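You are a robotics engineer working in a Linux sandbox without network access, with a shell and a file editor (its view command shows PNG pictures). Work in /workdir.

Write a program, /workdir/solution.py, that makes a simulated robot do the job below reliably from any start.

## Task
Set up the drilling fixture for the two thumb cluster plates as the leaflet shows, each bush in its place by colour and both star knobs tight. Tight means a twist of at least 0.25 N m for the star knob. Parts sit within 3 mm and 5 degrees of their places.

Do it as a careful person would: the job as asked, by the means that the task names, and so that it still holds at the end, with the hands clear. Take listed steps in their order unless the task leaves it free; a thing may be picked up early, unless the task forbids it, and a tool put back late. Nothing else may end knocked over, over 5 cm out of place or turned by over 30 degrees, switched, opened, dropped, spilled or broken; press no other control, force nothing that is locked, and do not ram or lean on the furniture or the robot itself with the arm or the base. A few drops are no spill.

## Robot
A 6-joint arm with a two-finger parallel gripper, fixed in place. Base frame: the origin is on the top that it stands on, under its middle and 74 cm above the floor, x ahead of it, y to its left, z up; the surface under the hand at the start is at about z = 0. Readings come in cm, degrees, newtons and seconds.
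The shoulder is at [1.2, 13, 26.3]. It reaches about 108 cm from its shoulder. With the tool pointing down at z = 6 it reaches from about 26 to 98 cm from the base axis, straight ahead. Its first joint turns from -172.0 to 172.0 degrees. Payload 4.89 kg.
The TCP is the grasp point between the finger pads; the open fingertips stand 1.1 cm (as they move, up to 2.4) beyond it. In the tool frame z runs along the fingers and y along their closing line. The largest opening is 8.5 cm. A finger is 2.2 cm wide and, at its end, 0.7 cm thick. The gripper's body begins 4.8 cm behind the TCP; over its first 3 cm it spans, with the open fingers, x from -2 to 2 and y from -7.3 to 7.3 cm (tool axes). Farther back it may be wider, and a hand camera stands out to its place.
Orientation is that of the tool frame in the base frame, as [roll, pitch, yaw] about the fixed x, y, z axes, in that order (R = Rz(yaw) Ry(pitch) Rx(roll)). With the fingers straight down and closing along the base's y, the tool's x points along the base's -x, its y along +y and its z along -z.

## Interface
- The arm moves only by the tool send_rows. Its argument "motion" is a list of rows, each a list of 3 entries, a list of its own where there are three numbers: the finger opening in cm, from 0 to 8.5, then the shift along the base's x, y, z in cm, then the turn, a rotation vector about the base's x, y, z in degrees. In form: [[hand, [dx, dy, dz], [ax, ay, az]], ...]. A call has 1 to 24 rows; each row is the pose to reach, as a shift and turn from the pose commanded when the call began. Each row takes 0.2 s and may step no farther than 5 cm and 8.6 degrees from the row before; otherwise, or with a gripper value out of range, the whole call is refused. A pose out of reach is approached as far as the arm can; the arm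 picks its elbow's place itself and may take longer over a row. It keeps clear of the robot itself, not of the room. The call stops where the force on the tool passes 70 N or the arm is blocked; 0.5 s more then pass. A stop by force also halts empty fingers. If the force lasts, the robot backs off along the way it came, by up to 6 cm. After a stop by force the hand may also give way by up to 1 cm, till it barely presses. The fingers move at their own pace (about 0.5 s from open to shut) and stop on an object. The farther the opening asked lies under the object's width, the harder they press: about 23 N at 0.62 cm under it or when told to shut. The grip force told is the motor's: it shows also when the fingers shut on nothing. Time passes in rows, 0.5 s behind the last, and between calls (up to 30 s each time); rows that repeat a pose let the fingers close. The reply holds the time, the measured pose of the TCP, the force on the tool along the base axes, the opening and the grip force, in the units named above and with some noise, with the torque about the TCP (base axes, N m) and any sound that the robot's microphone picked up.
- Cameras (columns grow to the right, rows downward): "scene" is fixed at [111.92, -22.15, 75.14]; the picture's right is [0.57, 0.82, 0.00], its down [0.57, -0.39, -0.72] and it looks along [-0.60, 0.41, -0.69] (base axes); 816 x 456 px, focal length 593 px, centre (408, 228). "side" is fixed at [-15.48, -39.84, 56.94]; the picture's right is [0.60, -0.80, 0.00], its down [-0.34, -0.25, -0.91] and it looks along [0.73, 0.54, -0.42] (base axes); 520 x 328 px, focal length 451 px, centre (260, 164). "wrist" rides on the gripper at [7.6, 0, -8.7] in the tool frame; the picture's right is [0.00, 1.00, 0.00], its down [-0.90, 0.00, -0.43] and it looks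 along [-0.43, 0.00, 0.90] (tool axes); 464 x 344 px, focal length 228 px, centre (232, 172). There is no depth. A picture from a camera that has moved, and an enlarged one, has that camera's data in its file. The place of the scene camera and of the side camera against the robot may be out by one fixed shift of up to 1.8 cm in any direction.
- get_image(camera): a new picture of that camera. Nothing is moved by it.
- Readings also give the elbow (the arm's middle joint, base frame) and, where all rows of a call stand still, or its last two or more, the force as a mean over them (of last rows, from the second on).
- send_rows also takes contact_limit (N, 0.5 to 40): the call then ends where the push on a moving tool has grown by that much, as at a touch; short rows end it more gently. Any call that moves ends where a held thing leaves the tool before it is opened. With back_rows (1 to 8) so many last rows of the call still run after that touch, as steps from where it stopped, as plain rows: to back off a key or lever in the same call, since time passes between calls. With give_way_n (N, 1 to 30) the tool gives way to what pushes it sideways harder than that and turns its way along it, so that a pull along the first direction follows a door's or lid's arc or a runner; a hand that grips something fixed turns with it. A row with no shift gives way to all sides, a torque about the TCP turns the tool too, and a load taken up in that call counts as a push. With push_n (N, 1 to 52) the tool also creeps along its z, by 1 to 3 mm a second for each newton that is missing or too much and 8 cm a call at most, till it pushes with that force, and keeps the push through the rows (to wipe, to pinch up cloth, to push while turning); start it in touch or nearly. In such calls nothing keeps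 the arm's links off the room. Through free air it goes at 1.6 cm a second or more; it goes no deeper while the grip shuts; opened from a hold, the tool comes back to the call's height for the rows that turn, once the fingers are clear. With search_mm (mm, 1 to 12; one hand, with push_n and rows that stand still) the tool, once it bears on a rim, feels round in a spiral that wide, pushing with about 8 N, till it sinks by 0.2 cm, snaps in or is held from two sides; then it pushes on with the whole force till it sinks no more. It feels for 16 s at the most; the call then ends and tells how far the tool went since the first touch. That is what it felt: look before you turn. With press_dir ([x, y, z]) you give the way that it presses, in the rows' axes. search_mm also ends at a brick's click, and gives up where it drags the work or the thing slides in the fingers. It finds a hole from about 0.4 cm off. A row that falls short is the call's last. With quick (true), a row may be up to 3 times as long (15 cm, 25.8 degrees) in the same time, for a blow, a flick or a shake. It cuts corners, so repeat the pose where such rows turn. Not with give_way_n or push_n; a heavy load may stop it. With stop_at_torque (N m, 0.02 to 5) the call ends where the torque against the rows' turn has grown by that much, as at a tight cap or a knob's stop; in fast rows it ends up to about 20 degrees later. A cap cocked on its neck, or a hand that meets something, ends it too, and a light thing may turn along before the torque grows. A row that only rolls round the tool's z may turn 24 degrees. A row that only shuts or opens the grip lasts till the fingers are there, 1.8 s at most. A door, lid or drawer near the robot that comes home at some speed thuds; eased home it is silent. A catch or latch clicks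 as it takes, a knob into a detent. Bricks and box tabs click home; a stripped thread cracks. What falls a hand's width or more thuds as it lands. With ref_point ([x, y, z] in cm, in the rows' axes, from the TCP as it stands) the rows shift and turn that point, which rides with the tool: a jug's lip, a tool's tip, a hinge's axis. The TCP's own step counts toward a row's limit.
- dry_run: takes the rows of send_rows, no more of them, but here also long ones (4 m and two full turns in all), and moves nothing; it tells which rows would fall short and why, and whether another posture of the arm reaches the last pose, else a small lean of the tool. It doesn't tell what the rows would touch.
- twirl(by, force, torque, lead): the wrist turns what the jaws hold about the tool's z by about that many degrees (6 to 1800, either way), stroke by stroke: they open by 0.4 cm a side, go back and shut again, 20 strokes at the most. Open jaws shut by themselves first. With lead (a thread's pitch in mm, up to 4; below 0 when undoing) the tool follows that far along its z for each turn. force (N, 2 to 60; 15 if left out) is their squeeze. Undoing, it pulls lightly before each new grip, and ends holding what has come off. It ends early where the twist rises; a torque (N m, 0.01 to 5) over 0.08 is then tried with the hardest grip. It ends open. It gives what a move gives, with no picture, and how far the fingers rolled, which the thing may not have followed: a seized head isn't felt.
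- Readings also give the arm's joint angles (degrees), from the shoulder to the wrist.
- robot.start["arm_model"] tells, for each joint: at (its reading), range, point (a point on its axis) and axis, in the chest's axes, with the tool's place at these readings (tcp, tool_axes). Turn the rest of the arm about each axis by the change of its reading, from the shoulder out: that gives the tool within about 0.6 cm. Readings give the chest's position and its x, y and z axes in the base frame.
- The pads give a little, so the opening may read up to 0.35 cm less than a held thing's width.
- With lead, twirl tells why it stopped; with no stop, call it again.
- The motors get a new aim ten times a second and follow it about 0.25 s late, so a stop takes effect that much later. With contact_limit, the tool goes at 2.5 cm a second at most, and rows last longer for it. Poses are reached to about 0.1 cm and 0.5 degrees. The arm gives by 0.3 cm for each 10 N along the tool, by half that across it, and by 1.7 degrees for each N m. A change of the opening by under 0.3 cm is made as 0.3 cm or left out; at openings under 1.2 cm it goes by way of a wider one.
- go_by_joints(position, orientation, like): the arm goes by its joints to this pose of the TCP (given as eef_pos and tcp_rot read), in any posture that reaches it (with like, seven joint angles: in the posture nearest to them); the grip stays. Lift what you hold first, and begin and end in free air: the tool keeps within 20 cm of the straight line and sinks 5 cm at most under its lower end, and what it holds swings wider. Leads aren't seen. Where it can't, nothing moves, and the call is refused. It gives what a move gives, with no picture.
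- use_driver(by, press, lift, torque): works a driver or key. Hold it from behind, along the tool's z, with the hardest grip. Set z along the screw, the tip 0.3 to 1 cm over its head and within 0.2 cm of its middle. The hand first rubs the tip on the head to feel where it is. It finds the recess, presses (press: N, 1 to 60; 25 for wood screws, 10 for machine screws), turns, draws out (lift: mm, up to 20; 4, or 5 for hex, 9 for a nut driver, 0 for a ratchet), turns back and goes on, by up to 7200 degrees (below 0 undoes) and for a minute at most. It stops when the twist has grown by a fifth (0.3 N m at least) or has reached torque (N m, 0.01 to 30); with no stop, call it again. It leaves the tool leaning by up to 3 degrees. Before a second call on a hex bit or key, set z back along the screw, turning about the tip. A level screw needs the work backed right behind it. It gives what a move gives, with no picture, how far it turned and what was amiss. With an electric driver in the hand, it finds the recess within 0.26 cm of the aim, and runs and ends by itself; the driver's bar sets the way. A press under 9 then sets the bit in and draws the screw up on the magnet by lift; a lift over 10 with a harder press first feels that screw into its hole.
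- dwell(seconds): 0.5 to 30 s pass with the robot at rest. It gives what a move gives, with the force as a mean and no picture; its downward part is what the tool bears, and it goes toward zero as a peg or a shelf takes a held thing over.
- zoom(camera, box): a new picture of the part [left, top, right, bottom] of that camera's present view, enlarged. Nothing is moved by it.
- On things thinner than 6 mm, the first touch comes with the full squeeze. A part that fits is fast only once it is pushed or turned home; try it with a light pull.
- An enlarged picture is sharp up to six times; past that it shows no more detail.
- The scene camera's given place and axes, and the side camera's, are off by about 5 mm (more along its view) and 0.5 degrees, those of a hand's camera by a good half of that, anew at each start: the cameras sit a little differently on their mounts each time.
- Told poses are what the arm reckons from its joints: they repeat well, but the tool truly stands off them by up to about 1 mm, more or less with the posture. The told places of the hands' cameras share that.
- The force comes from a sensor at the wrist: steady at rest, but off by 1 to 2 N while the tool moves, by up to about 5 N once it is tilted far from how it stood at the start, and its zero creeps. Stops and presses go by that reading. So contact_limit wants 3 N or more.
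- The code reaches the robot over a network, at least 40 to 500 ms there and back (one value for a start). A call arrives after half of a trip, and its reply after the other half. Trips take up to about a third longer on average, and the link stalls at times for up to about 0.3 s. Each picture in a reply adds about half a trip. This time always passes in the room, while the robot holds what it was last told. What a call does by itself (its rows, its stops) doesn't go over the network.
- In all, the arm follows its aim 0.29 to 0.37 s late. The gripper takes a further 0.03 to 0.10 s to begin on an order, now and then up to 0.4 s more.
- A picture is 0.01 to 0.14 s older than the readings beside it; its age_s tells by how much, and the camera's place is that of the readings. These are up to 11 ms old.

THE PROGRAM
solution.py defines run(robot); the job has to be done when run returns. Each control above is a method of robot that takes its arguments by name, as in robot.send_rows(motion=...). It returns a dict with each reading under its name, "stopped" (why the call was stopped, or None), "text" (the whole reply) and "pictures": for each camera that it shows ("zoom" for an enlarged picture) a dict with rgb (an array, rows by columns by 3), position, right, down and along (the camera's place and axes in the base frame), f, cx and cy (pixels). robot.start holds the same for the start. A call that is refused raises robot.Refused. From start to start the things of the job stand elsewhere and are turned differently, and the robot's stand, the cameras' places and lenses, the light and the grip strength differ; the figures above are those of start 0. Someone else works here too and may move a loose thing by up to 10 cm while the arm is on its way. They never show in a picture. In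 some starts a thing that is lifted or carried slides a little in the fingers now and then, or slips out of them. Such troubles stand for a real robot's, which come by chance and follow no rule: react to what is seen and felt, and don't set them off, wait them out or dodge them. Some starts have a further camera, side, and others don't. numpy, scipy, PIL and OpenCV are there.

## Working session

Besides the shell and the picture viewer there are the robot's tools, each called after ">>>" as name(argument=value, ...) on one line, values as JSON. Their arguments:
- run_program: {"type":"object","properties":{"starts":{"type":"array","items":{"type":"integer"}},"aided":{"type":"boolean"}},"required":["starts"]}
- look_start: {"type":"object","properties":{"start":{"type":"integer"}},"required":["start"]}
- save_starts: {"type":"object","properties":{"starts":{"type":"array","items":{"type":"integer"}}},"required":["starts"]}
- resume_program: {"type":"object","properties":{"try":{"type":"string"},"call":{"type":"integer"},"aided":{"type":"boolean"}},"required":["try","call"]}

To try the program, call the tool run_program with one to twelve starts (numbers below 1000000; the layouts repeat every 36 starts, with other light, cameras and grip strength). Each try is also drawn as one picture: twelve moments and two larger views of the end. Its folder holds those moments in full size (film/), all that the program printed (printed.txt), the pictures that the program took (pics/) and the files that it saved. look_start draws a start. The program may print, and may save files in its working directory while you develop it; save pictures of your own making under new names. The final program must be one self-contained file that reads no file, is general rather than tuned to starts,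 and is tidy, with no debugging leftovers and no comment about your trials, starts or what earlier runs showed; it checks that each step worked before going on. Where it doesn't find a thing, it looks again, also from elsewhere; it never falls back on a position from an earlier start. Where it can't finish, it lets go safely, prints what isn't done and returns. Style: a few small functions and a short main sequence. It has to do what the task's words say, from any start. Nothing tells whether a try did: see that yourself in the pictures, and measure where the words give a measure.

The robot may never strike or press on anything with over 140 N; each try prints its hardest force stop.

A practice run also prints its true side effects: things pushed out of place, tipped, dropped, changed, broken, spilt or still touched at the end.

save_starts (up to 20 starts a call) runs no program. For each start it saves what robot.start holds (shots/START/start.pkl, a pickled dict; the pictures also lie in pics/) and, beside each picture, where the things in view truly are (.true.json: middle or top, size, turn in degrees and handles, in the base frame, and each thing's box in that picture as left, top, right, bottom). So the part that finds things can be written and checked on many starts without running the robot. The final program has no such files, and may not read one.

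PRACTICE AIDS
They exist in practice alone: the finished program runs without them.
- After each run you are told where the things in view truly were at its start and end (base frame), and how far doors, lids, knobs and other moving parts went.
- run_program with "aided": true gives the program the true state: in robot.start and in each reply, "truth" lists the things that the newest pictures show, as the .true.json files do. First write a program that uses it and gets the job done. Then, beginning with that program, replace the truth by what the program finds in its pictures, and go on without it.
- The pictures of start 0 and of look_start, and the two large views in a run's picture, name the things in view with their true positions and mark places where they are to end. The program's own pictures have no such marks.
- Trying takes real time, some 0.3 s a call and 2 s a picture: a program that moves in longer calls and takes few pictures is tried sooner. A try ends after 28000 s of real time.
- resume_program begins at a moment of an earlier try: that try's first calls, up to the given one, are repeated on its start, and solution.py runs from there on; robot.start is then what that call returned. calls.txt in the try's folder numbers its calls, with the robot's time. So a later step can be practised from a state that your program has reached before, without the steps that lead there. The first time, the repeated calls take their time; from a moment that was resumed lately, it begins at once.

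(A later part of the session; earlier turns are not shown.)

>>> run_program(starts=[72,73,74,75,76,77,78,79])

```text
start 72: the program ran to its end; ended at 1198 s after 492 calls; force stops 0; side effects: none; picture: runs/033_start72/film.png
truly, at the start (base frame, cm): backing board middle [48.5, 28.8, 0.5], turned 2.0 degrees; thumb cluster plate middle [22.6, 12.0, 1.6], turned 16.0 degrees; thumb cluster plate middle [19.9, 20.8, 1.6], turned 18.0 degrees; drill template middle [66.2, 29.6, 0.5], turned 177.0 degrees; wide drill bush middle [69.0, 4.9, 1.0], turned -164.0 degrees; narrow drill bush middle [66.1, 17.5, 1.0], turned 165.0 degrees; narrow drill bush middle [82.5, 27.7, 1.0], turned 157.0 degrees; wide drill bush middle [80.9, 6.8, 1.0], turned -9.0 degrees; locating pin middle [71.8, 20.5, 3.0], turned -1.0 degrees; clamp strap middle [47.8, 8.2, 0.5], turned 151.0 degrees; clamp washer middle [79.8, 20.3, 2.2], turned -1.0 degrees; locating pin middle [75.8, 20.4, 3.0], turned -1.0 degrees; clamp strap middle [69.2, 10.5, 0.5], turned -176.0 degrees; clamp washer middle [83.8, 20.2, 2.2], turned -1.0 degrees; star knob middle [75.5, 39.0, 1.3], turned 83.0 degrees; star knob middle [79.5, 47.3, 1.3], turned 12.0 degrees
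truly, at the end (base frame, cm): backing board middle [50.0, 18.5, 2.2], turned 0.0 degrees; thumb cluster plate middle [50.0, 18.5, 2.8], turned 0.0 degrees; thumb cluster plate middle [50.0, 18.5, 3.1], turned 0.0 degrees; drill template middle [50.0, 18.5, 3.8], turned 0.0 degrees; wide drill bush middle [46.4, 17.2, 4.3], turned -178.0 degrees; narrow drill bush middle [48.6, 19.8, 4.3], turned 172.0 degrees; narrow drill bush middle [50.8, 17.2, 4.3], turned -126.0 degrees; wide drill bush middle [53.0, 19.8, 4.3], turned -9.0 degrees; locating pin middle [44.4, 19.9, 2.8], turned 0.0 degrees; clamp strap middle [40.3, 18.5, 4.8], turned 180.0 degrees; clamp washer middle [40.2, 18.5, 5.5], turned 14.0 degrees; locating pin middle [55.4, 17.2, 2.8], turned 0.0 degrees; clamp strap middle [59.8, 18.5, 4.8], turned -180.0 degrees; clamp washer middle [59.7, 18.5, 5.5], turned -1.0 degrees; star knob middle [40.2, 18.5, 7.0], turned 56.0 degrees; star knob middle [59.8, 18.5, 7.0], turned -75.0 degrees
t=1198 retries=1 hunts=3 rss=254MB

start 73: the program ran to its end; ended at 1103 s after 485 calls; force stops 0; side effects: none; picture: runs/033_start73/film.png
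truly, at the start (base frame, cm): backing board middle [55.7, -13.5, 0.5], turned -41.0 degrees; thumb cluster plate middle [32.9, -4.2, 1.6], turned -29.0 degrees; thumb cluster plate middle [37.2, 3.9, 1.6], turned -27.0 degrees; drill template middle [38.8, -32.7, 0.5], turned -50.0 degrees; wide drill bush middle [47.8, -42.2, 1.0], turned -91.0 degrees; narrow drill bush middle [52.8, -40.9, 1.0], turned -124.0 degrees; narrow drill bush middle [65.6, -57.4, 1.0], turned -62.0 degrees; wide drill bush middle [54.0, -57.5, 1.0], turned -67.0 degrees; locating pin middle [68.2, -39.0, 3.0], turned -47.0 degrees; clamp strap middle [76.4, -34.3, 0.5], turned -27.0 degrees; clamp washer middle [73.7, -44.8, 2.2], turned -47.0 degrees; locating pin middle [71.0, -41.9, 3.0], turned -47.0 degrees; clamp strap middle [67.9, -26.6, 0.5], turned -24.0 degrees; clamp washer middle [76.5, -47.7, 2.2], turned -47.0 degrees; star knob middle [79.8, -41.3, 1.3], turned 142.0 degrees; star knob middle [87.8, -39.1, 1.3], turned -42.0 degrees
truly, at the end (base frame, cm): backing board middle [52.0, -25.9, 2.3], turned -45.0 degrees; thumb cluster plate middle [52.0, -25.8, 2.8], turned -45.0 degrees; thumb cluster plate middle [52.0, -25.9, 3.1], turned -45.0 degrees; drill template middle [52.0, -25.9, 3.8], turned -45.0 degrees; wide drill bush middle [48.5, -24.2, 4.3], turned -91.0 degrees; narrow drill bush middle [51.9, -24.0, 4.3], turned -94.0 degrees; narrow drill bush middle [51.6, -27.4, 4.3], turned -137.0 degrees; wide drill bush middle [55.1, -27.1, 4.3], turned -53.0 degrees; locating pin middle [49.0, -20.9, 2.8], turned -34.0 degrees; clamp strap middle [58.9, -32.7, 4.8], turned -45.0 degrees; clamp washer middle [45.1, -18.9, 5.5], turned -46.0 degrees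; locating pin middle [54.9, -30.6, 2.8], turned -46.0 degrees; clamp strap middle [45.0, -19.0, 4.8], turned -45.0 degrees; clamp washer middle [58.9, -32.7, 5.5], turned -47.0 degrees; star knob middle [45.1, -18.9, 7.0], turned 74.0 degrees; star knob middle [58.9, -32.7, 7.0], turned -84.0 degrees
t=1103 retries=1 hunts=1 rss=265MB

start 74: the program ran to its end; ended at 860 s after 460 calls; force stops 1, the hardest at 70 N; side effects: none; picture: runs/033_start74/film.png
truly, at the start (base frame, cm): backing board middle [30.6, -36.8, 0.5], turned -82.0 degrees; thumb cluster plate middle [21.5, -19.1, 1.6], turned -84.0 degrees; thumb cluster plate middle [30.7, -17.9, 1.6], turned -81.0 degrees; drill template middle [29.9, -56.6, 0.5], turned -86.0 degrees; wide drill bush middle [16.6, -66.6, 1.6], turned -90.0 degrees; narrow drill bush middle [9.6, -65.6, 1.0], turned 99.0 degrees; narrow drill bush middle [8.9, -76.5, 1.0], turned -158.0 degrees; wide drill bush middle [-1.7, -67.1, 1.0], turned 25.0 degrees; locating pin middle [21.0, -62.6, 3.0], turned -90.0 degrees; clamp strap middle [27.2, -71.9, 0.5], turned -87.0 degrees; clamp washer middle [21.0, -70.6, 2.2], turned -90.0 degrees; locating pin middle [21.0, -66.6, 3.0], turned -90.0 degrees; clamp strap middle [1.9, -76.7, 0.5], turned -166.0 degrees; clamp washer middle [21.0, -74.6, 2.2], turned -90.0 degrees; star knob middle [25.4, -80.7, 1.3], turned -85.0 degrees; star knob middle [40.8, -75.4, 1.3], turned -99.0 degrees
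truly, at the end (base frame, cm): backing board middle [18.5, -45.1, 2.3], turned -90.0 degrees; thumb cluster plate middle [18.5, -45.1, 2.8], turned -90.0 degrees; thumb cluster plate middle [18.5, -45.1, 3.1], turned -90.0 degrees; drill template middle [18.5, -45.0, 3.8], turned -90.0 degrees; wide drill bush middle [17.2, -41.5, 4.3], turned -106.0 degrees; narrow drill bush middle [19.8, -43.7, 4.3], turned 130.0 degrees; narrow drill bush middle [17.1, -45.8, 4.3], turned 112.0 degrees; wide drill bush middle [19.8, -48.1, 4.3], turned -20.0 degrees; locating pin middle [19.9, -39.4, 2.8], turned -90.0 degrees; clamp strap middle [18.4, -35.3, 4.8], turned -90.0 degrees; clamp washer middle [18.5, -35.2, 5.5], turned -90.0 degrees; locating pin middle [17.2, -50.4, 2.8], turned -91.0 degrees; clamp strap middle [18.5, -54.9, 4.8], turned -90.0 degrees; clamp washer middle [18.4, -54.8, 5.5], turned -91.0 degrees; star knob middle [18.5, -35.2, 7.0], turned -133.0 degrees; star knob middle [18.5, -54.8, 7.0], turned -162.0 degrees
t=860 retries=1 hunts=0 rss=172MB

start 75: the program ran to its end; ended at 933 s after 495 calls; force stops 0; side effects: none; picture: runs/033_start75/film.png
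truly, at the start (base frame, cm): backing board middle [47.1, 35.8, 0.5], turned 9.0 degrees; thumb cluster plate middle [27.1, 16.5, 1.6], turned 26.0 degrees; thumb cluster plate middle [22.8, 24.6, 1.6], turned 28.0 degrees; drill template middle [66.5, 35.4, 0.5], turned 13.0 degrees; wide drill bush middle [63.3, 3.2, 1.0], turned 157.0 degrees; narrow drill bush middle [70.5, 26.9, 1.0], turned 42.0 degrees; narrow drill bush middle [78.1, 6.1, 1.0], turned -171.0 degrees; wide drill bush middle [73.0, 1.9, 1.0], turned -119.0 degrees; locating pin middle [76.4, 25.6, 3.0], turned 4.0 degrees; clamp strap middle [63.5, 15.1, 0.5], turned -4.0 degrees; clamp washer middle [84.4, 26.1, 2.2], turned 4.0 degrees; locating pin middle [80.4, 25.8, 3.0], turned 4.0 degrees; clamp strap middle [80.1, 37.3, 0.5], turned -67.0 degrees; clamp washer middle [88.4, 26.3, 2.2], turned 4.0 degrees; star knob middle [84.7, 45.9, 1.3], turned 66.0 degrees; star knob middle [75.8, 46.0, 1.3], turned 18.0 degrees
truly, at the end (base frame, cm): backing board middle [55.1, 23.5, 2.2], turned 0.0 degrees; thumb cluster plate middle [55.1, 23.5, 2.8], turned 0.0 degrees; thumb cluster plate middle [55.0, 23.5, 3.1], turned 0.0 degrees; drill template middle [55.0, 23.5, 3.8], turned 0.0 degrees; wide drill bush middle [51.4, 22.3, 4.3], turned 156.0 degrees; narrow drill bush middle [53.6, 24.8, 4.3], turned 57.0 degrees; narrow drill bush middle [55.7, 22.2, 4.3], turned -80.0 degrees; wide drill bush middle [58.0, 24.8, 4.3], turned -105.0 degrees; locating pin middle [49.4, 24.9, 2.8], turned 15.0 degrees; clamp strap middle [45.2, 23.5, 4.8], turned 0.0 degrees; clamp washer middle [45.2, 23.5, 5.5], turned 1.0 degrees; locating pin middle [60.4, 22.2, 2.8], turned 14.0 degrees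; clamp strap middle [64.9, 23.5, 4.8], turned 0.0 degrees; clamp washer middle [64.8, 23.5, 5.5], turned 1.0 degrees; star knob middle [64.8, 23.5, 7.0], turned 2.0 degrees; star knob middle [45.2, 23.5, 7.0], turned -28.0 degrees
t=933 retries=0 hunts=1 rss=277MB

start 76: the program ran to its end; ended at 1021 s after 480 calls; force stops 0; side effects: none; picture: runs/033_start76/film.png
truly, at the start (base frame, cm): backing board middle [29.3, -24.6, 0.5], turned 161.0 degrees; thumb cluster plate middle [37.1, -3.8, 1.6], turned -43.0 degrees; thumb cluster plate middle [43.3, 3.0, 1.6], turned -41.0 degrees; drill template middle [68.7, -29.2, 0.5], turned -50.0 degrees; wide drill bush middle [50.5, -37.6, 1.0], turned -25.0 degrees; narrow drill bush middle [53.4, -51.7, 1.0], turned 54.0 degrees; narrow drill bush middle [52.7, -56.9, 1.0], turned 167.0 degrees; wide drill bush middle [54.3, -42.5, 1.0], turned 174.0 degrees; locating pin middle [66.9, -37.9, 3.0], turned -43.0 degrees; clamp strap middle [55.3, -14.3, 0.5], turned 70.0 degrees; clamp washer middle [72.8, -43.4, 2.2], turned -43.0 degrees; locating pin middle [69.9, -40.6, 3.0], turned -43.0 degrees; clamp strap middle [88.3, -44.4, 0.5], turned -144.0 degrees; clamp washer middle [75.7, -46.1, 2.2], turned -43.0 degrees; star knob middle [79.4, -39.6, 1.3], turned 63.0 degrees; star knob middle [81.6, -31.8, 1.3], turned -56.0 degrees
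truly, at the end (base frame, cm): backing board middle [52.0, -25.7, 2.3], turned -45.0 degrees; thumb cluster plate middle [52.0, -25.8, 2.8], turned -45.0 degrees; thumb cluster plate middle [52.0, -25.7, 3.1], turned -45.0 degrees; drill template middle [52.0, -25.8, 3.8], turned -45.0 degrees; wide drill bush middle [48.5, -24.2, 4.3], turned -26.0 degrees; narrow drill bush middle [51.9, -23.8, 4.3], turned 84.0 degrees; narrow drill bush middle [51.6, -27.3, 4.3], turned 92.0 degrees; wide drill bush middle [55.0, -27.0, 4.3], turned -172.0 degrees; locating pin middle [49.0, -20.8, 2.8], turned -34.0 degrees; clamp strap middle [45.1, -18.8, 4.8], turned 135.0 degrees; clamp washer middle [45.1, -18.8, 5.5], turned -42.0 degrees; locating pin middle [54.9, -30.5, 2.8], turned -45.0 degrees; clamp strap middle [59.0, -32.7, 4.8], turned 135.0 degrees; clamp washer middle [58.9, -32.7, 5.5], turned -42.0 degrees; star knob middle [58.9, -32.7, 7.0], turned 7.0 degrees; star knob middle [45.1, -18.9, 7.0], turned -117.0 degrees
t=1021 retries=1 hunts=1 rss=253MB

start 77: the program ran to its end; ended at 1023 s after 535 calls; force stops 0; side effects: none; picture: runs/033_start77/film.png
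truly, at the start (base frame, cm): backing board middle [51.8, 30.0, 0.5], turned 168.0 degrees; thumb cluster plate middle [33.5, 12.8, 1.6], turned 17.0 degrees; thumb cluster plate middle [30.6, 21.6, 1.6], turned 19.0 degrees; drill template middle [70.4, 27.9, 0.5], turned -16.0 degrees; wide drill bush middle [86.7, 11.5, 1.6], turned 4.0 degrees; narrow drill bush middle [74.8, 11.3, 1.0], turned 92.0 degrees; narrow drill bush middle [95.2, 24.2, 1.0], turned -86.0 degrees; wide drill bush middle [90.6, 11.7, 1.6], turned 4.0 degrees; locating pin middle [82.4, 15.6, 3.0], turned 4.0 degrees; clamp strap middle [84.3, 33.0, 0.5], turned 153.0 degrees; clamp washer middle [90.4, 16.1, 2.2], turned 4.0 degrees; locating pin middle [86.4, 15.9, 3.0], turned 4.0 degrees; clamp strap middle [64.4, 0.3, 0.5], turned 132.0 degrees; clamp washer middle [94.4, 16.4, 2.2], turned 4.0 degrees; star knob middle [88.4, 22.8, 1.3], turned -83.0 degrees; star knob middle [94.0, 37.3, 1.3], turned 163.0 degrees
truly, at the end (base frame, cm): backing board middle [60.0, 18.5, 2.3], turned 0.0 degrees; thumb cluster plate middle [60.0, 18.5, 2.9], turned 0.0 degrees; thumb cluster plate middle [60.0, 18.5, 3.1], turned 0.0 degrees; drill template middle [60.0, 18.6, 3.8], turned 0.0 degrees; wide drill bush middle [56.4, 17.2, 4.3], turned -12.0 degrees; narrow drill bush middle [58.6, 19.9, 4.3], turned 123.0 degrees; narrow drill bush middle [60.8, 17.3, 4.3], turned 19.0 degrees; wide drill bush middle [63.0, 19.9, 4.3], turned 47.0 degrees; locating pin middle [54.3, 19.9, 2.8], turned 13.0 degrees; clamp strap middle [69.8, 18.5, 4.8], turned -180.0 degrees; clamp washer middle [50.1, 18.5, 5.5], turned 4.0 degrees; locating pin middle [65.3, 17.2, 2.8], turned 0.0 degrees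; clamp strap middle [50.2, 18.5, 4.8], turned 180.0 degrees; clamp washer middle [69.7, 18.5, 5.5], turned 4.0 degrees; star knob middle [50.1, 18.5, 7.0], turned -130.0 degrees; star knob middle [69.7, 18.5, 7.0], turned 105.0 degrees
t=1023 retries=2 hunts=3 rss=299MB

start 78: the program ran to its end; ended at 1239 s after 539 calls; force stops 0; side effects: none; picture: runs/033_start78/film.png
truly, at the start (base frame, cm): backing board middle [45.7, 40.4, 0.5], turned -5.0 degrees; thumb cluster plate middle [29.3, 18.0, 1.6], turned 3.0 degrees; thumb cluster plate middle [28.7, 27.2, 1.6], turned 5.0 degrees; drill template middle [72.9, 41.3, 0.5], turned 6.0 degrees; wide drill bush middle [70.1, 19.4, 1.0], turned -131.0 degrees; narrow drill bush middle [80.8, 34.8, 1.0], turned 47.0 degrees; narrow drill bush middle [82.3, 10.5, 1.0], turned 173.0 degrees; wide drill bush middle [90.0, 15.7, 1.0], turned 151.0 degrees; locating pin middle [79.9, 29.7, 3.0], turned 0.0 degrees; clamp strap middle [63.2, 3.8, 0.5], turned 50.0 degrees; clamp washer middle [87.9, 29.7, 2.2], turned 0.0 degrees; locating pin middle [83.9, 29.7, 3.0], turned 0.0 degrees; clamp strap middle [61.7, 17.7, 0.5], turned -117.0 degrees; clamp washer middle [91.9, 29.7, 2.2], turned 0.0 degrees; star knob middle [85.7, 52.0, 1.3], turned -134.0 degrees; star knob middle [93.0, 49.5, 1.3], turned -178.0 degrees
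truly, at the end (base frame, cm): backing board middle [59.9, 28.5, 2.3], turned 0.0 degrees; thumb cluster plate middle [60.0, 28.5, 3.1], turned 0.0 degrees; thumb cluster plate middle [59.9, 28.5, 2.9], turned 0.0 degrees; drill template middle [59.9, 28.5, 3.8], turned 0.0 degrees; wide drill bush middle [56.4, 27.2, 4.3], turned -148.0 degrees; narrow drill bush middle [58.6, 29.8, 4.3], turned 60.0 degrees; narrow drill bush middle [60.7, 27.2, 4.3], turned -96.0 degrees; wide drill bush middle [63.0, 29.8, 4.3], turned 149.0 degrees; locating pin middle [54.3, 29.9, 2.8], turned -1.0 degrees; clamp strap middle [69.7, 28.5, 4.8], turned 0.0 degrees; locating pin middle [65.3, 27.2, 2.8], turned 0.0 degrees; clamp strap middle [50.1, 28.5, 4.8], turned -180.0 degrees; clamp washer middle [69.7, 28.5, 5.5], turned 0.0 degrees; star knob middle [50.1, 28.5, 7.0], turned -176.0 degrees; star knob middle [69.7, 28.5, 7.0], turned -54.0 degrees; bush stand middle [85.9, 27.5, 1.2], turned 0.0 degrees
t=1239 retries=1 hunts=3 rss=281MB

start 79: the program ran to its end; ended at 1054 s after 483 calls; force stops 0; side effects: none; picture: runs/033_start79/film.png
truly, at the start (base frame, cm): backing board middle [45.3, 35.1, 0.5], turned 15.0 degrees; thumb cluster plate middle [26.8, 19.1, 1.6], turned -5.0 degrees; thumb cluster plate middle [27.5, 28.3, 1.6], turned -3.0 degrees; drill template middle [66.9, 33.6, 0.5], turned -17.0 degrees; wide drill bush middle [64.9, 9.7, 1.0], turned 60.0 degrees; narrow drill bush middle [58.2, 8.0, 1.0], turned 178.0 degrees; narrow drill bush middle [92.0, 19.0, 1.0], turned 99.0 degrees; wide drill bush middle [74.3, 6.4, 1.0], turned 61.0 degrees; locating pin middle [75.0, 24.7, 3.0], turned 0.0 degrees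; clamp strap middle [86.0, 12.8, 0.5], turned -174.0 degrees; clamp washer middle [83.0, 24.7, 2.2], turned 0.0 degrees; locating pin middle [79.0, 24.7, 3.0], turned 0.0 degrees; clamp strap middle [48.9, 15.5, 0.5], turned 41.0 degrees; clamp washer middle [87.0, 24.7, 2.2], turned 0.0 degrees; star knob middle [87.9, 31.6, 1.3], turned 138.0 degrees; star knob middle [89.4, 41.4, 1.3], turned -32.0 degrees
truly, at the end (base frame, cm): backing board middle [55.0, 23.5, 2.3], turned 0.0 degrees; thumb cluster plate middle [55.0, 23.5, 3.1], turned 0.0 degrees; thumb cluster plate middle [55.0, 23.5, 2.8], turned 0.0 degrees; drill template middle [54.9, 23.5, 3.8], turned 0.0 degrees; wide drill bush middle [51.4, 22.2, 4.3], turned 44.0 degrees; narrow drill bush middle [53.6, 24.8, 4.3], turned -166.0 degrees; narrow drill bush middle [55.7, 22.2, 4.3], turned -170.0 degrees; wide drill bush middle [58.0, 24.8, 4.3], turned 60.0 degrees; locating pin middle [49.4, 24.9, 2.8], turned 0.0 degrees; clamp strap middle [64.8, 23.5, 4.8], turned 180.0 degrees; clamp washer middle [45.2, 23.5, 5.5], turned 0.0 degrees; locating pin middle [60.4, 22.2, 2.8], turned -1.0 degrees; clamp strap middle [45.2, 23.5, 4.8], turned 0.0 degrees; clamp washer middle [64.8, 23.5, 5.5], turned 0.0 degrees; star knob middle [45.2, 23.5, 7.0], turned 76.0 degrees; star knob middle [64.8, 23.5, 7.0], turned -99.0 degrees
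t=1053 retries=1 hunts=1 rss=275MB
```

```bash
cd /workdir; grep -H PRINT runs/033_*/log.txt | cut -c1-200; echo; grep -n -B14 -A14 -i "70 N\|force on the tool\|stopped in row.*force" runs/033_start74/log.txt | cut -c1-330 | head -70
```

```text
runs/033_start72/log.txt: 451.7 c257  PRINT Trying again: the black bush is no longer where it was.
runs/033_start73/log.txt: 466.6 c293  PRINT Trying again: the black bush is no longer where it was.
runs/033_start74/log.txt: 371.0 c320  PRINT Trying again: the clamp strap is no longer where it was.
runs/033_start76/log.txt:  81.6 c59   PRINT Trying again: a move was stopped (stopped in row 8: the held thing left the tool; the commanded pose is now the measured one).
runs/033_start77/log.txt: 222.1 c183  PRINT Trying again: a move was stopped (stopped in row 4: the held thing left the tool; the commanded pose is now the measured one).
runs/033_start77/log.txt: 253.8 c203  PRINT Trying again: the drill template is no longer where it was.
runs/033_start78/log.txt: 498.9 c308  PRINT Trying again: a move was stopped (stopped in row 4: the held thing left the tool; the commanded pose is now the measured one).
runs/033_start79/log.txt: 237.0 c164  PRINT Trying again: the thumb cluster plate is not in the hand.

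5-  27.4 c29       fit calibrate fixture base share 0.95 d [-0.07 -0.08 -0.21] rot [0.   0.   0.01]
6-  27.4 c29       fit calibrate fixture base share 0.95 d [ 0.  0. -0.] rot [ 0.  0. -0.]
7-  31.9 c34       fit calibrate fixture base share 0.97 d [-0.2  -0.16 -0.11] rot [0.   0.   0.01]
8-  31.9 c34       fit calibrate fixture base share 0.97 d [-0.  0. -0.] rot [ 0.  0. -0.]
9-  31.9 c34       fit calibrate fixture base share 0.94 d [ 0.   -0.01  0.  ] rot [0.   0.   0.17]
10-  31.9 c34       fit calibrate fixture base share 0.94 d [ 0. -0.  0.] rot [0. 0. 0.]
11-  31.9 c34   cal [ 18.5  -45.02   0.  ] -89.98 [-0.07 -0.03 -0.19] [-0.08  0.05 -0.21]
12-  31.9 c34   stock 16 [('drill template', [11.6, 11.4, -0.0]), ('backing board', [-8.3, 12.1, -0.0]), ('thumb cluster plate', [-27.1, 12.2, 1.4]), ('thumb cluster plate', [-25.9, 3.1, 1.4]), ('star knob', [35.7, 6.9, 0.0]), ('star knob', [30.4, 22.3, -0.0]), ('clamp strap', [26.8, 8.8, -0.0]), ('clamp strap', [31.6, -16.5, -0
13-  42.2 c39     near [('drill template', [11.6, 11.4, -0.0], 0.99), ('clamp strap', [26.9, 8.8, -0.0], 0.76), ('gold bush', [21.6, -1.9, 0.6], 0.91), ('black bush', [20.6, -8.8, -0.0], 0.92), ('black bush', [31.5, -9.6, 0.0], 0.97), ('black bush', [30.7, -12.6, 0.5], 0.58), ('clamp washer', [25.6, 2.6, 2.0], 1.0), ('clamp wash
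14-  42.2 c40     plan locating pin [17.59  2.55  0.6 ] tilt 0 to [-5.6  1.4  0.4] 0 cpu 0.7 dry 0 slant 0/0 tool [0. 0. 5.] take 0.0/2.20 leave 0.0/2.20
15-  47.8 c44       fit take_hold locating pin share 0.96 d [-0.06  0.03  0.  ] rot [ 0.  0. -0.]
16-  52.3 c46       lower missing 0.03 w 2.22
17-  60.6 c54       fit look_in_hand locating pin share 1.00 d [-0.09  0.05  0.  ] rot [-0.  0. -0.]
18-  60.6 c54       fit look_in_hand locating pin share 1.00 d [-0.09 -0.03 -0.08] rot [-0.19 -0.05 -0.  ]
19:  65.3 c57       send_rows {'contact_limit': 8} | stopped in row 8: the force on the tool changed by as much as was asked; the commanded pose now lies on the row's line, as far along as the tool got [-5.58  1.4   5.46] [1.6 1.  1.3] w 1.01 []
20-  65.3 c57       lower missing 0.11 w 1.01
21-  68.0 c60       fit is_seen_at locating pin share 0.85 d [-0.01  0.01  0.  ] rot [0.   0.   0.06]
22-  68.0 c60   DONE locating pin
23-  72.2 c65     near [('drill template', [15.4, 11.7, -0.0], 0.57), ('star knob', [35.7, 6.9, -0.0], 0.89), ('clamp strap', [26.8, 8.7, -0.0], 0.77), ('gold bush', [21.6, -1.9, 0.6], 0.99), ('black bush', [31.5, -9.6, 0.0], 0.95), ('black bush', [20.6, -8.9, 0.0], 0.9), ('black bush', [30.4, -12.7, 0.5], 0.62), ('clamp washer'
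24-  72.2 c66     plan locating pin [21.6   2.53  0.6 ] tilt 0 to [ 5.4 -1.3  0.4] 0 cpu 0.3 dry 0 slant 0/0 tool [0. 0. 5.] take 0.0/2.20 leave 0.0/2.20
25-  77.6 c70       fit take_hold locating pin share 0.93 d [-0.02  0.05  0.  ] rot [0. 0. 0.]
26-  82.1 c72       lower missing -0.02 w 2.15
27-  89.5 c79       fit look_in_hand locating pin share 0.92 d [-0.01  0.04  0.  ] rot [ 0. -0. -0.]
28-  89.5 c79       fit look_in_hand locating pin share 1.00 d [ 0.01 -0.02 -0.06] rot [-0.2  -0.41 -0.  ]
29-  94.2 c82       lower missing 0.11 w 1.01
30-  96.9 c85       fit is_seen_at locating pin share 0.84 d [ 0.03 -0.01  0.  ] rot [0.   0.   0.06]
31-  96.9 c85   DONE locating pin
32- 100.8 c90     near [('backing board', [-8.3, 12.1, -0.0], 1.0)]
33- 100.8 c91     plan backing board [-8.25 12.13 -0.  ] tilt 0 to [0.  0.  1.8] 0 cpu 0.6 dry 0 slant 0/0 tool [0.   0.   2.19] take 0.0/6.80 leave 0.0/6.80
--
60- 187.2 c166    plan drill template [11.59 11.42 -0.  ] tilt 0 to [0.  0.  3.3] 0 cpu 0.6 dry 0 slant 0/0 tool [0.   0.   2.19] take 0.0/6.80 leave 0.0/6.80
61- 192.1 c170      fit take_hold drill template share 1.00 d [-0.02  0.04  0.  ] rot [ 0.  0. -0.]
62- 195.0 c172      lower missing -0.03 w 6.83
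63- 203.3 c179      fit look_in_hand drill template share 0.98 d [-0.07  0.01  0.  ] rot [-0.    0.   -0.11]
64- 203.3 c179      fit look_in_hand drill template share 0.98 d [-0.07  0.01 -0.01] rot [-0.23  0.04 -0.11]
65- 208.3 c182      lower missing 0.08 w 5.62
66- 211.1 c185      fit is_seen_at drill template share 0.95 d [-0.01  0.01  0.  ] rot [0.   0.   0.35]
67- 211.1 c185  DONE drill template
68- 215.0 c190    near [('clamp strap', [26.8, 8.7, -0.0], 0.95), ('clamp strap', [31.6, -16.6, -0.0], 0.9), ('gold bush', [21.6, -1.9, 0.6], 0.93), ('black bush', [31.5, -9.6, 0.0], 0.94), ('black bush', [20.6, -8.9, -0.0], 0.85), ('clamp washer', [29.5, 2.6, 2.0], 1.0), ('clamp washer', [25.5, 2.5, 2.0], 1.0)]
69- 215.0 c191    plan gold bush [21.59 -1.87  0.6 ] tilt 0 to [-3.6 -1.3  3.4] 0 cpu 1.9 dry 0 slant 0/0 tool [0.  0.  3.6] take 0.0/3.15 leave 0.0/3.15
70- 220.9 c195      fit take_hold gold bush share 0.95 d [0.01 0.02 0.  ] rot [ 0.  0. -0.]
71- 224.2 c197      lower missing -0.03 w 3.16
72- 232.1 c204      fit look_in_hand gold bush share 0.94 d [-0.01  0.05  0.  ] rot [-0. -0.  0.]
73- 232.1 c204      fit look_in_hand gold bush share 0.97 d [0.   0.12 0.08] rot [ 2.33  0.01 -0.  ]
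74: 236.5 c207      send_rows {'contact_limit': 8} | stopped in row 7: the force on the tool changed by as much as was asked; the commanded pose now lies on the row's line, as far along as the tool got [-3.51 -1.37  7.  ] [1.1 1.1 0.2] w 1.99 []
75- 236.5 c207      lower missing 0.11 w 1.99
76- 239.3 c210      fit is_seen_at gold bush share 0.88 d [-0.02 -0.06  0.  ] rot [ 0.    0.   -0.04]
77- 239.3 c210  DONE gold bush
78- 243.7 c215    near [('clamp strap', [31.6, -16.6, -0.0], 0.99), ('gold bush', [22.1, -20.2, -0.0], 0.96), ('black bush', [20.6, -8.9, -0.0], 0.94), ('black bush', [31.5, -9.6, -0.0], 0.89)]
79- 243.7 c216    plan gold bush [ 22.11 -20.19  -0.  ] tilt 0 to [3.  1.3 3.4] 0 cpu 3.4 dry 0 slant 12/12 tool [-0.39  0.    3.79] take 0.6/3.15 leave 0.4/3.15
80- 251.1 c220      fit take_hold gold bush share 0.94 d [-0.02 -0.01  0.  ] rot [ 0.  0. -0.]
81- 254.4 c222      lower missing 0.04 w 3.16
82- 262.4 c229      fit look_in_hand gold bush share 0.90 d [-0.    0.05  0.  ] rot [-0. -0. -0.]
83- 262.4 c229      fit look_in_hand gold bush share 0.97 d [-0.01  0.09  0.05] rot [2.99 0.03 0.  ]
84- 266.6 c232      lower missing 0.10 w 1.95
85- 269.4 c235      fit is_seen_at gold bush share 0.91 d [ 0.01 -0.05  0.  ] rot [ 0.    0.   -0.01]
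86- 269.4 c235  DONE gold bush
87- 273.2 c240    near [('clamp strap', [31.7, -16.6, -0.0], 0.99), ('clamp strap', [26.8, 8.7, -0.0], 0.89), ('black bush', [20.6, -8.9, -0.0], 1.0), ('black bush', [31.5, -9.6, -0.0], 0.94), ('clamp washer', [25.6, 2.5, 2.0], 0.91), ('clamp washer', [29.6, 2.6, 2.0], 0.85), ('locating pin', [21.6, 2.5, 0.6], 1.0), ('locating p
88- 273.2 c241    plan black bush [20.63 -8.85 -0.  ] tilt 0 to [-1.4  1.3  3.4] 0 cpu 1.9 dry 0 slant 0/0 tool [-0.  -0.   3.6] take 0.0/3.15 leave 0.0/3.15
89- 279.6 c245      fit take_hold black bush share 0.95 d [ 0.01 -0.    0.  ] rot [0. 0. 0.]
90- 282.9 c247      lower missing 0.03 w 3.16
91- 290.4 c254      fit look_in_hand black bush share 0.90 d [-0.03  0.02  0.  ] rot [ 0.  0. -0.]
92- 290.4 c254      fit look_in_hand black bush share 0.95 d [-0.03 -0.01 -0.05] rot [1.35 1.33 0.  ]
93: 294.7 c257      send_rows {'contact_limit': 8} | stopped in row 6: the force on the tool changed by as much as was asked; the commanded pose now lies on the row's line, as far along as the tool got [-1.27  1.29  7.06] [1.4 0.8 0.3] w 1.99 []
94- 294.7 c257      lower missing 0.13 w 1.99
95- 297.6 c260      fit is_seen_at black bush share 0.85 d [ 0.   -0.06  0.  ] rot [ 0.    0.   -0.04]
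96- 297.6 c260  DONE black bush
97- 302.4 c265    near [('star knob', [35.7, 6.9, 0.0], 0.89), ('clamp strap', [31.6, -16.6, -0.0], 0.92), ('black bush', [31.5, -9.6, 0.0], 0.94), ('clamp washer', [29.6, 2.5, 2.0], 0.85), ('clamp washer', [25.6, 2.5, 2.0], 0.83)]
98- 302.4 c266    plan black bush [31.49 -9.62  0.  ] tilt 0 to [ 0.8 -1.3  3.4] 0 cpu 2.2 dry 0 slant 0/0 tool [0.   0.   3.48] take 0.0/3.15 leave 1.0/3.15
99- 309.9 c270      fit take_hold black bush share 0.95 d [0.03 0.01 0.  ] rot [0. 0. 0.]
```

```bash
cd /workdir; grep -H "twirl" runs/033_*/log.txt | grep "torque asked\|rose\|rises" | cut -c1-420 | head -30; cat runs/033_start74/printed.txt | head
```

```text
runs/033_start72/log.txt: 967.0 c458      twirl {'by': 1800, 'force': 14, 'torque': 0.4, 'lead': 1.25} | fingers rolled: 231.0 strokes: 4 stopped: the twist at the wrist rose to the torque asked for [-9.73  0.02  9.04] [-0.1 -0.9  1.6] w 5.81 []
runs/033_start72/log.txt:1191.8 c489      twirl {'by': 1800, 'force': 14, 'torque': 0.4, 'lead': 1.25} | fingers rolled: 231.0 strokes: 4 stopped: the twist at the wrist rose to the torque asked for [9.88 0.01 9.41] [ 0.3 -1.   0.8] w 5.81 []
runs/033_start73/log.txt: 888.6 c451      twirl {'by': 1800, 'force': 14, 'torque': 0.4, 'lead': 1.25} | fingers rolled: 253.0 strokes: 4 stopped: the twist at the wrist rose to the torque asked for [-9.86  0.04  9.01] [ 0.2 -0.4 -0.2] w 5.68 []
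runs/033_start73/log.txt:1097.4 c482      twirl {'by': 1800, 'force': 14, 'torque': 0.4, 'lead': 1.25} | fingers rolled: 228.0 strokes: 4 stopped: the twist at the wrist rose to the torque asked for [9.79 0.04 9.23] [ 0.1 -0.8 -0.1] w 5.72 []
runs/033_start74/log.txt: 656.8 c426      twirl {'by': 1800, 'force': 14, 'torque': 0.4, 'lead': 1.25} | stops so far: 1, the hardest at 70 N fingers rolled: 408.0 strokes: 5 stopped: the twist at the wrist rose to the torque asked for [-9.75  0.    8.97] [ 1.1  0.6 -0.4] w 5.69 []
runs/033_start74/log.txt: 855.9 c457      twirl {'by': 1800, 'force': 14, 'torque': 0.4, 'lead': 1.25} | stops so far: 1, the hardest at 70 N fingers rolled: 229.0 strokes: 4 stopped: the twist at the wrist rose to the torque asked for [9.78 0.03 9.24] [ 1.5  0.5 -0.1] w 5.85 []
runs/033_start75/log.txt: 727.8 c461      twirl {'by': 1800, 'force': 14, 'torque': 0.4, 'lead': 1.25} | fingers rolled: 226.0 strokes: 4 stopped: the twist at the wrist rose to the torque asked for [-9.81  0.01  8.95] [0.3 0.6 0.1] w 5.68 []
runs/033_start75/log.txt: 928.5 c492      twirl {'by': 1800, 'force': 14, 'torque': 0.4, 'lead': 1.25} | fingers rolled: 226.0 strokes: 4 stopped: the twist at the wrist rose to the torque asked for [9.8  0.09 9.35] [0.3 0.5 0.4] w 5.84 []
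runs/033_start76/log.txt: 804.2 c446      twirl {'by': 1800, 'force': 14, 'torque': 0.4, 'lead': 1.25} | fingers rolled: 225.0 strokes: 4 stopped: the twist at the wrist rose to the torque asked for [-9.76 -0.06  9.07] [-0.1  0.5 -0.5] w 5.82 []
runs/033_start76/log.txt:1016.0 c477      twirl {'by': 1800, 'force': 14, 'torque': 0.4, 'lead': 1.25} | fingers rolled: 225.0 strokes: 4 stopped: the twist at the wrist rose to the torque asked for [ 9.86 -0.05  9.72] [-0.2  0.9 -0.6] w 5.82 []
runs/033_start77/log.txt: 773.0 c472      twirl {'by': 1800, 'force': 14, 'torque': 0.4, 'lead': 1.25} | fingers rolled: 224.0 strokes: 4 stopped: the twist at the wrist rose to the torque asked for [-9.81 -0.    9.05] [ 0.  -1.3 -0.2] w 5.83 []
runs/033_start77/log.txt:1018.8 c532      twirl {'by': 1800, 'force': 14, 'torque': 0.4, 'lead': 1.25} | fingers rolled: 249.0 strokes: 4 stopped: the twist at the wrist rose to the torque asked for [ 9.77 -0.02  9.15] [ 0.2 -1.2 -0.6] w 5.83 []
runs/033_start78/log.txt: 954.4 c476      twirl {'by': 1800, 'force': 14, 'torque': 0.4, 'lead': 1.25} | fingers rolled: 250.0 strokes: 4 stopped: the twist at the wrist rose to the torque asked for [-9.79  0.08  9.45] [ 0.1  0.5 -0.1] w 5.81 []
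runs/033_start78/log.txt:1233.4 c536      twirl {'by': 1800, 'force': 14, 'torque': 0.4, 'lead': 1.25} | fingers rolled: 225.0 strokes: 4 stopped: the twist at the wrist rose to the torque asked for [9.79 0.08 9.28] [-0.3  0.4 -0.3] w 5.81 []
runs/033_start79/log.txt: 782.5 c420      twirl {'by': 1800, 'force': 14, 'torque': 0.4, 'lead': 1.25} | fingers rolled: 432.0 strokes: 5 stopped: the twist at the wrist rose to the torque asked for [-9.67 -0.04  9.52] [ 0.7 -1.1  0.4] w 5.68 []
runs/033_start79/log.txt:1048.4 c480      twirl {'by': 1800, 'force': 14, 'torque': 0.4, 'lead': 1.25} | fingers rolled: 227.0 strokes: 4 stopped: the twist at the wrist rose to the torque asked for [ 9.91 -0.04  9.5 ] [-0.5 -1.3  0.4] w 5.68 []
t=860 retries=1 hunts=0 rss=172MB
```

```bash
cd /workdir; grep -n "stops so far" runs/033_start74/log.txt | head -2 | cut -c1-100; awk '$1>425 && $1<660' runs/033_start74/log.txt | cut -c1-420; echo; grep -c "" runs/033_start74/calls.txt; sed -n 405,428p runs/033_start74/calls.txt | cut -c1-300
```

```text
159: 617.6 c425      twirl {'by': 1800, 'force': 14, 'torque': 0.4, 'lead': 1.25} |  1.0]] stops so 
160: 656.8 c426      twirl {'by': 1800, 'force': 14, 'torque': 0.4, 'lead': 1.25} | stops so far: 1,
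 429.1 c369      lower missing 0.02 w 2.26
 431.9 c372      fit is_seen_at clamp washer share 0.75 d [ 0.04 -0.02  0.  ] rot [ 0.    0.   -0.03]
 431.9 c372  DONE clamp washer
 436.7 c377    near [('star knob', [35.7, 6.9, -0.0], 0.81), ('clamp washer', [29.6, 2.6, 2.0], 1.0)]
 436.7 c378    plan clamp washer [29.57  2.58  2.  ] tilt 0 to [9.8 0.  5.3] 0 cpu 0.7 dry 0 slant 0/0 tool [0.   0.   2.18] take 0.0/3.45 leave 1.1/3.45
 443.3 c382      fit take_hold clamp washer share 1.00 d [-0.02  0.01  0.  ] rot [ 0.  0. -0.]
 446.2 c384      lower missing 0.06 w 3.47
 453.5 c391      fit look_in_hand clamp washer share 0.82 d [-0.05  0.04  0.  ] rot [ 0. -0.  0.]
 453.5 c391      fit look_in_hand clamp washer share 0.96 d [-0.07  0.14  0.14] rot [ 1.75  3.46 -0.  ]
 457.9 c394      lower missing 0.05 w 2.26
 460.6 c397      fit is_seen_at clamp washer share 0.78 d [-0.03  0.04  0.  ] rot [ 0.    0.   -0.05]
 460.6 c397  DONE clamp washer
 465.6 c402    near [('star knob', [35.7, 6.9, -0.0], 1.0)]
 465.6 c403    plan star knob [35.7  6.9 -0. ] tilt 0 to [-9.8  0.   5.7] 0 cpu 0.9 dry 0 slant 0/0 tool [0.   0.   3.44] take 0.0/4.95 leave 0.0/4.95
 472.3 c407      fit take_hold star knob share 0.90 d [0.   0.07 0.  ] rot [ 0.    0.   -0.03]
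 476.0 c409      lower missing 0.04 w 4.99
 485.7 c416      fit look_in_hand star knob share 0.88 d [0.02 0.02 0.  ] rot [-0.  -0.  -0.2]
 485.7 c416      fit look_in_hand star knob share 0.91 d [ 0.03 -0.   -0.05] rot [ 0.76 -0.56  0.17]
 489.9 c419      send_rows {'contact_limit': 5} | stopped in row 7: the force on the tool changed by as much as was asked; the commanded pose now lies on the row's line, as far along as the tool got [-9.89 -0.01  9.96] [1.1 0.7 0.2] w 3.78 []
 489.9 c419      lower missing 0.76 w 3.78
 491.2 c420      send_rows {'push_n': 8} |  1.0]] [-9.88 -0.01  9.96] [2.7 5.3 6.5] w 3.78 []
 492.7 c421      send_rows {'push_n': 6} |  1.0]] [-9.85  0.04  9.94] [3.4 4.5 3.7] w 3.78 []
 495.0 c423      send_rows {'contact_limit': 5} | stopped in row 3: the force on the tool changed by as much as was asked; the commanded pose now lies on the row's line, as far along as the tool got [-9.85  0.04  9.94] [ 1.7  1.4 -0.4] w 3.78 []
 560.3 c424      twirl {'by': 1800, 'force': 14, 'torque': 0.4, 'lead': 1.25} | fingers rolled: 990.0 strokes: 7 [-9.81 -0.01  9.55] [ 0.7  0.2 -0.5] w 5.69 []
 617.6 c425      twirl {'by': 1800, 'force': 14, 'torque': 0.4, 'lead': 1.25} |  1.0]] stops so far: 1, the hardest at 70 N stopped: the force on the tool passed its limit at 70 N (the readings are from after the stop); the commanded pose is now the measured one fingers rolled: 720.0 strokes: 5 [-9.8   0.02  9.13] [  0.4  -2.3 -11.1] w 3.78 []
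 656.8 c426      twirl {'by': 1800, 'force': 14, 'torque': 0.4, 'lead': 1.25} | stops so far: 1, the hardest at 70 N fingers rolled: 408.0 strokes: 5 stopped: the twist at the wrist rose to the torque asked for [-9.75  0.    8.97] [ 1.1  0.6 -0.4] w 5.69 []
 659.5 c428  DONE star knob

460
405 470.6 s send_rows
406 472.3 s send_rows
407 472.4 s zoom
408 473.5 s send_rows
409 476.0 s send_rows
410 477.8 s send_rows
411 479.3 s send_rows
412 479.5 s dry_run
413 481.0 s send_rows
414 484.6 s send_rows
415 485.7 s send_rows
416 485.8 s zoom
417 487.0 s send_rows
418 488.1 s send_rows
419 489.9 s send_rows
420 491.2 s send_rows
421 492.7 s send_rows
422 493.8 s send_rows
423 495.0 s send_rows
424 560.3 s twirl
425 617.6 s twirl
426 656.8 s twirl
427 658.0 s send_rows
428 659.5 s send_rows
```

```bash
cd /workdir; grep -H "passed its limit" runs/*/log.txt | cut -c1-360; echo; for r in 033_start72 033_start79 033_start73 032_start57; do grep twirl runs/$r/log.txt | sed 's/{.*}//' | cut -c1-170; echo; done
```

```text
runs/013_start1/log.txt: 662.2 c423      twirl {'by': 1800, 'force': 20, 'torque': 0.4, 'lead': 1.25} | stops so far: 1, the hardest at 70 N stopped: the force on the tool passed its limit at 70 N (the readings are from after the stop); the commanded pose is now the measured one fingers rolled: 0.0 strokes: 0 [-9.74  0.05  9.21] [ 0.3  0.  -0.6] w 3.76 []
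runs/022_start43/log.txt:1229.8 c543      twirl {'by': 1800, 'force': 20, 'torque': 0.4, 'lead': 1.25} | stops so far: 1, the hardest at 70 N stopped: the force on the tool passed its limit at 70 N (the readings are from after the stop); the commanded pose is now the measured one fingers rolled: 540.0 strokes: 4 [ 9.84 -0.06  9.37] [-0.6 -0.6 -0.2] w 3.76 []
runs/023_start49/log.txt: 908.1 c482      twirl {'by': 1800, 'force': 20, 'torque': 0.4, 'lead': 1.25} | stops so far: 1, the hardest at 70 N stopped: the force on the tool passed its limit at 70 N (the readings are from after the stop); the commanded pose is now the measured one fingers rolled: 550.0 strokes: 4 [ 9.81 -0.01  9.54] [ 0.3 -0.3 -0.5] w 3.91 []
runs/026_start20/log.txt: 753.3 c404      twirl {'by': 1800, 'force': 20, 'torque': 0.4, 'lead': 1.25} | stops so far: 1, the hardest at 70 N stopped: the force on the tool passed its limit at 70 N (the readings are from after the stop); the commanded pose is now the measured one fingers rolled: 720.0 strokes: 5 [-9.82  0.    9.44] [-0.6 -0.8  0.8] w 3.81 []
runs/026_start20/log.txt: 981.2 c431      twirl {'by': 1800, 'force': 20, 'torque': 0.4, 'lead': 1.25} | stops so far: 2, the hardest at 70 N stopped: the force on the tool passed its limit at 70 N (the readings are from after the stop); the commanded pose is now the measured one fingers rolled: 0.0 strokes: 0 [ 9.76 -0.05  9.61] [-0.5 -0.9  0.3] w 3.81 []
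runs/026_start20/log.txt:1007.6 c432      twirl {'by': 1800, 'force': 20, 'torque': 0.4, 'lead': 1.25} | stops so far: 3, the hardest at 70 N stopped: the force on the tool passed its limit at 70 N (the readings are from after the stop); the commanded pose is now the measured one fingers rolled: 360.0 strokes: 3 [ 9.75 -0.04  9.49] [-0.5 -0.9  1. ] w 3.81 []
runs/033_start74/log.txt: 617.6 c425      twirl {'by': 1800, 'force': 14, 'torque': 0.4, 'lead': 1.25} |  1.0]] stops so far: 1, the hardest at 70 N stopped: the force on the tool passed its limit at 70 N (the readings are from after the stop); the commanded pose is now the measured one fingers rolled: 720.0 strokes: 5 [-9.8   0.02  9.13] [  0.4  -2.3 -11.1]

 863.9 c456      twirl  | fingers rolled: 1000.0 strokes: 7 [-9.78 -0.02  9.56] [-0.1 -1.   1. ] w 5.81 []
 930.4 c457      twirl  | fingers rolled: 900.0 strokes: 6 [-9.8  -0.01  9.19] [-0.3 -0.6  0.9] w 5.81 []
 967.0 c458      twirl  | fingers rolled: 231.0 strokes: 4 stopped: the twist at the wrist rose to the torque asked for [-9.73  0.02  9.04] [-0.1 -0.9  1.6] w 5.81 []
1085.7 c487      twirl  | fingers rolled: 990.0 strokes: 7 [ 9.9  -0.    9.65] [ 0.4 -1.1  1.2] w 5.81 []
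1152.8 c488      twirl  | fingers rolled: 900.0 strokes: 6 [ 9.86 -0.    9.43] [ 0.  -1.   1.2] w 5.81 []
1191.8 c489      twirl  | fingers rolled: 231.0 strokes: 4 stopped: the twist at the wrist rose to the torque asked for [9.88 0.01 9.41] [ 0.3 -1.   0.8] w 5.81 []

 664.3 c418      twirl  | fingers rolled: 810.0 strokes: 6 [-9.79 -0.1   9.76] [-0.4 -0.3  0.5] w 5.68 []
 732.2 c419      twirl  | fingers rolled: 900.0 strokes: 6 [-9.69 -0.03  9.58] [-0.3 -0.6  0.1] w 5.68 []
 782.5 c420      twirl  | fingers rolled: 432.0 strokes: 5 stopped: the twist at the wrist rose to the torque asked for [-9.67 -0.04  9.52] [ 0.7 -1.1  0.4] w 5.68 []
 942.2 c478      twirl  | fingers rolled: 1000.0 strokes: 7 [9.78 0.02 9.69] [ 0.3 -1.7  0.7] w 5.68 []
1011.5 c479      twirl  | fingers rolled: 900.0 strokes: 6 [9.84 0.07 9.45] [-0.5 -1.5  0. ] w 5.68 []
1048.4 c480      twirl  | fingers rolled: 227.0 strokes: 4 stopped: the twist at the wrist rose to the torque asked for [ 9.91 -0.04  9.5 ] [-0.5 -1.3  0.4] w 5.68 []

 789.0 c449      twirl  | fingers rolled: 990.0 strokes: 7 [-9.89  0.05  9.46] [ 0.3 -0.6  0.1] w 5.68 []
 852.6 c450      twirl  | fingers rolled: 900.0 strokes: 6 [-9.88  0.03  9.08] [ 0.3 -0.3 -0.3] w 5.68 []
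 888.6 c451      twirl  | fingers rolled: 253.0 strokes: 4 stopped: the twist at the wrist rose to the torque asked for [-9.86  0.04  9.01] [ 0.2 -0.4 -0.2] w 5.68 []
 998.5 c480      twirl  | fingers rolled: 990.0 strokes: 7 [9.73 0.04 9.57] [ 0.  -0.8  0.1] w 5.72 []
1061.8 c481      twirl  | fingers rolled: 900.0 strokes: 6 [9.77 0.05 9.28] [-0.3 -0.5 -0.1] w 5.72 []
1097.4 c482      twirl  | fingers rolled: 228.0 strokes: 4 stopped: the twist at the wrist rose to the torque asked for [9.79 0.04 9.23] [ 0.1 -0.8 -0.1] w 5.72 []

 657.9 c439      twirl  | fingers rolled: 990.0 strokes: 7 [-9.83 -0.01  9.59] [-0.4 -0.1  0. ] w 5.8 []
 722.7 c440      twirl  | fingers rolled: 900.0 strokes: 6 [-9.81  0.03  9.23] [-0.9 -0.5  0.8] w 5.8 []
 758.6 c441      twirl  | fingers rolled: 225.0 strokes: 4 stopped: the twist at the wrist rose to the torque asked for [-9.78  0.06  9.21] [-1.  -0.3  0. ] w 5.8 []
 863.4 c470      twirl  | fingers rolled: 990.0 strokes: 7 [9.82 0.04 9.63] [-0.6 -0.2  0.5] w 5.68 []
 928.1 c471      twirl  | fingers rolled: 900.0 strokes: 6 [9.78 0.02 9.34] [-0.7  0.   0.3] w 5.68 []
 964.6 c472      twirl  | fingers rolled: 225.0 strokes: 4 stopped: the twist at the wrist rose to the torque asked for [9.84 0.07 9.25] [-0.4 -0.1  0. ] w 5.68 []
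```

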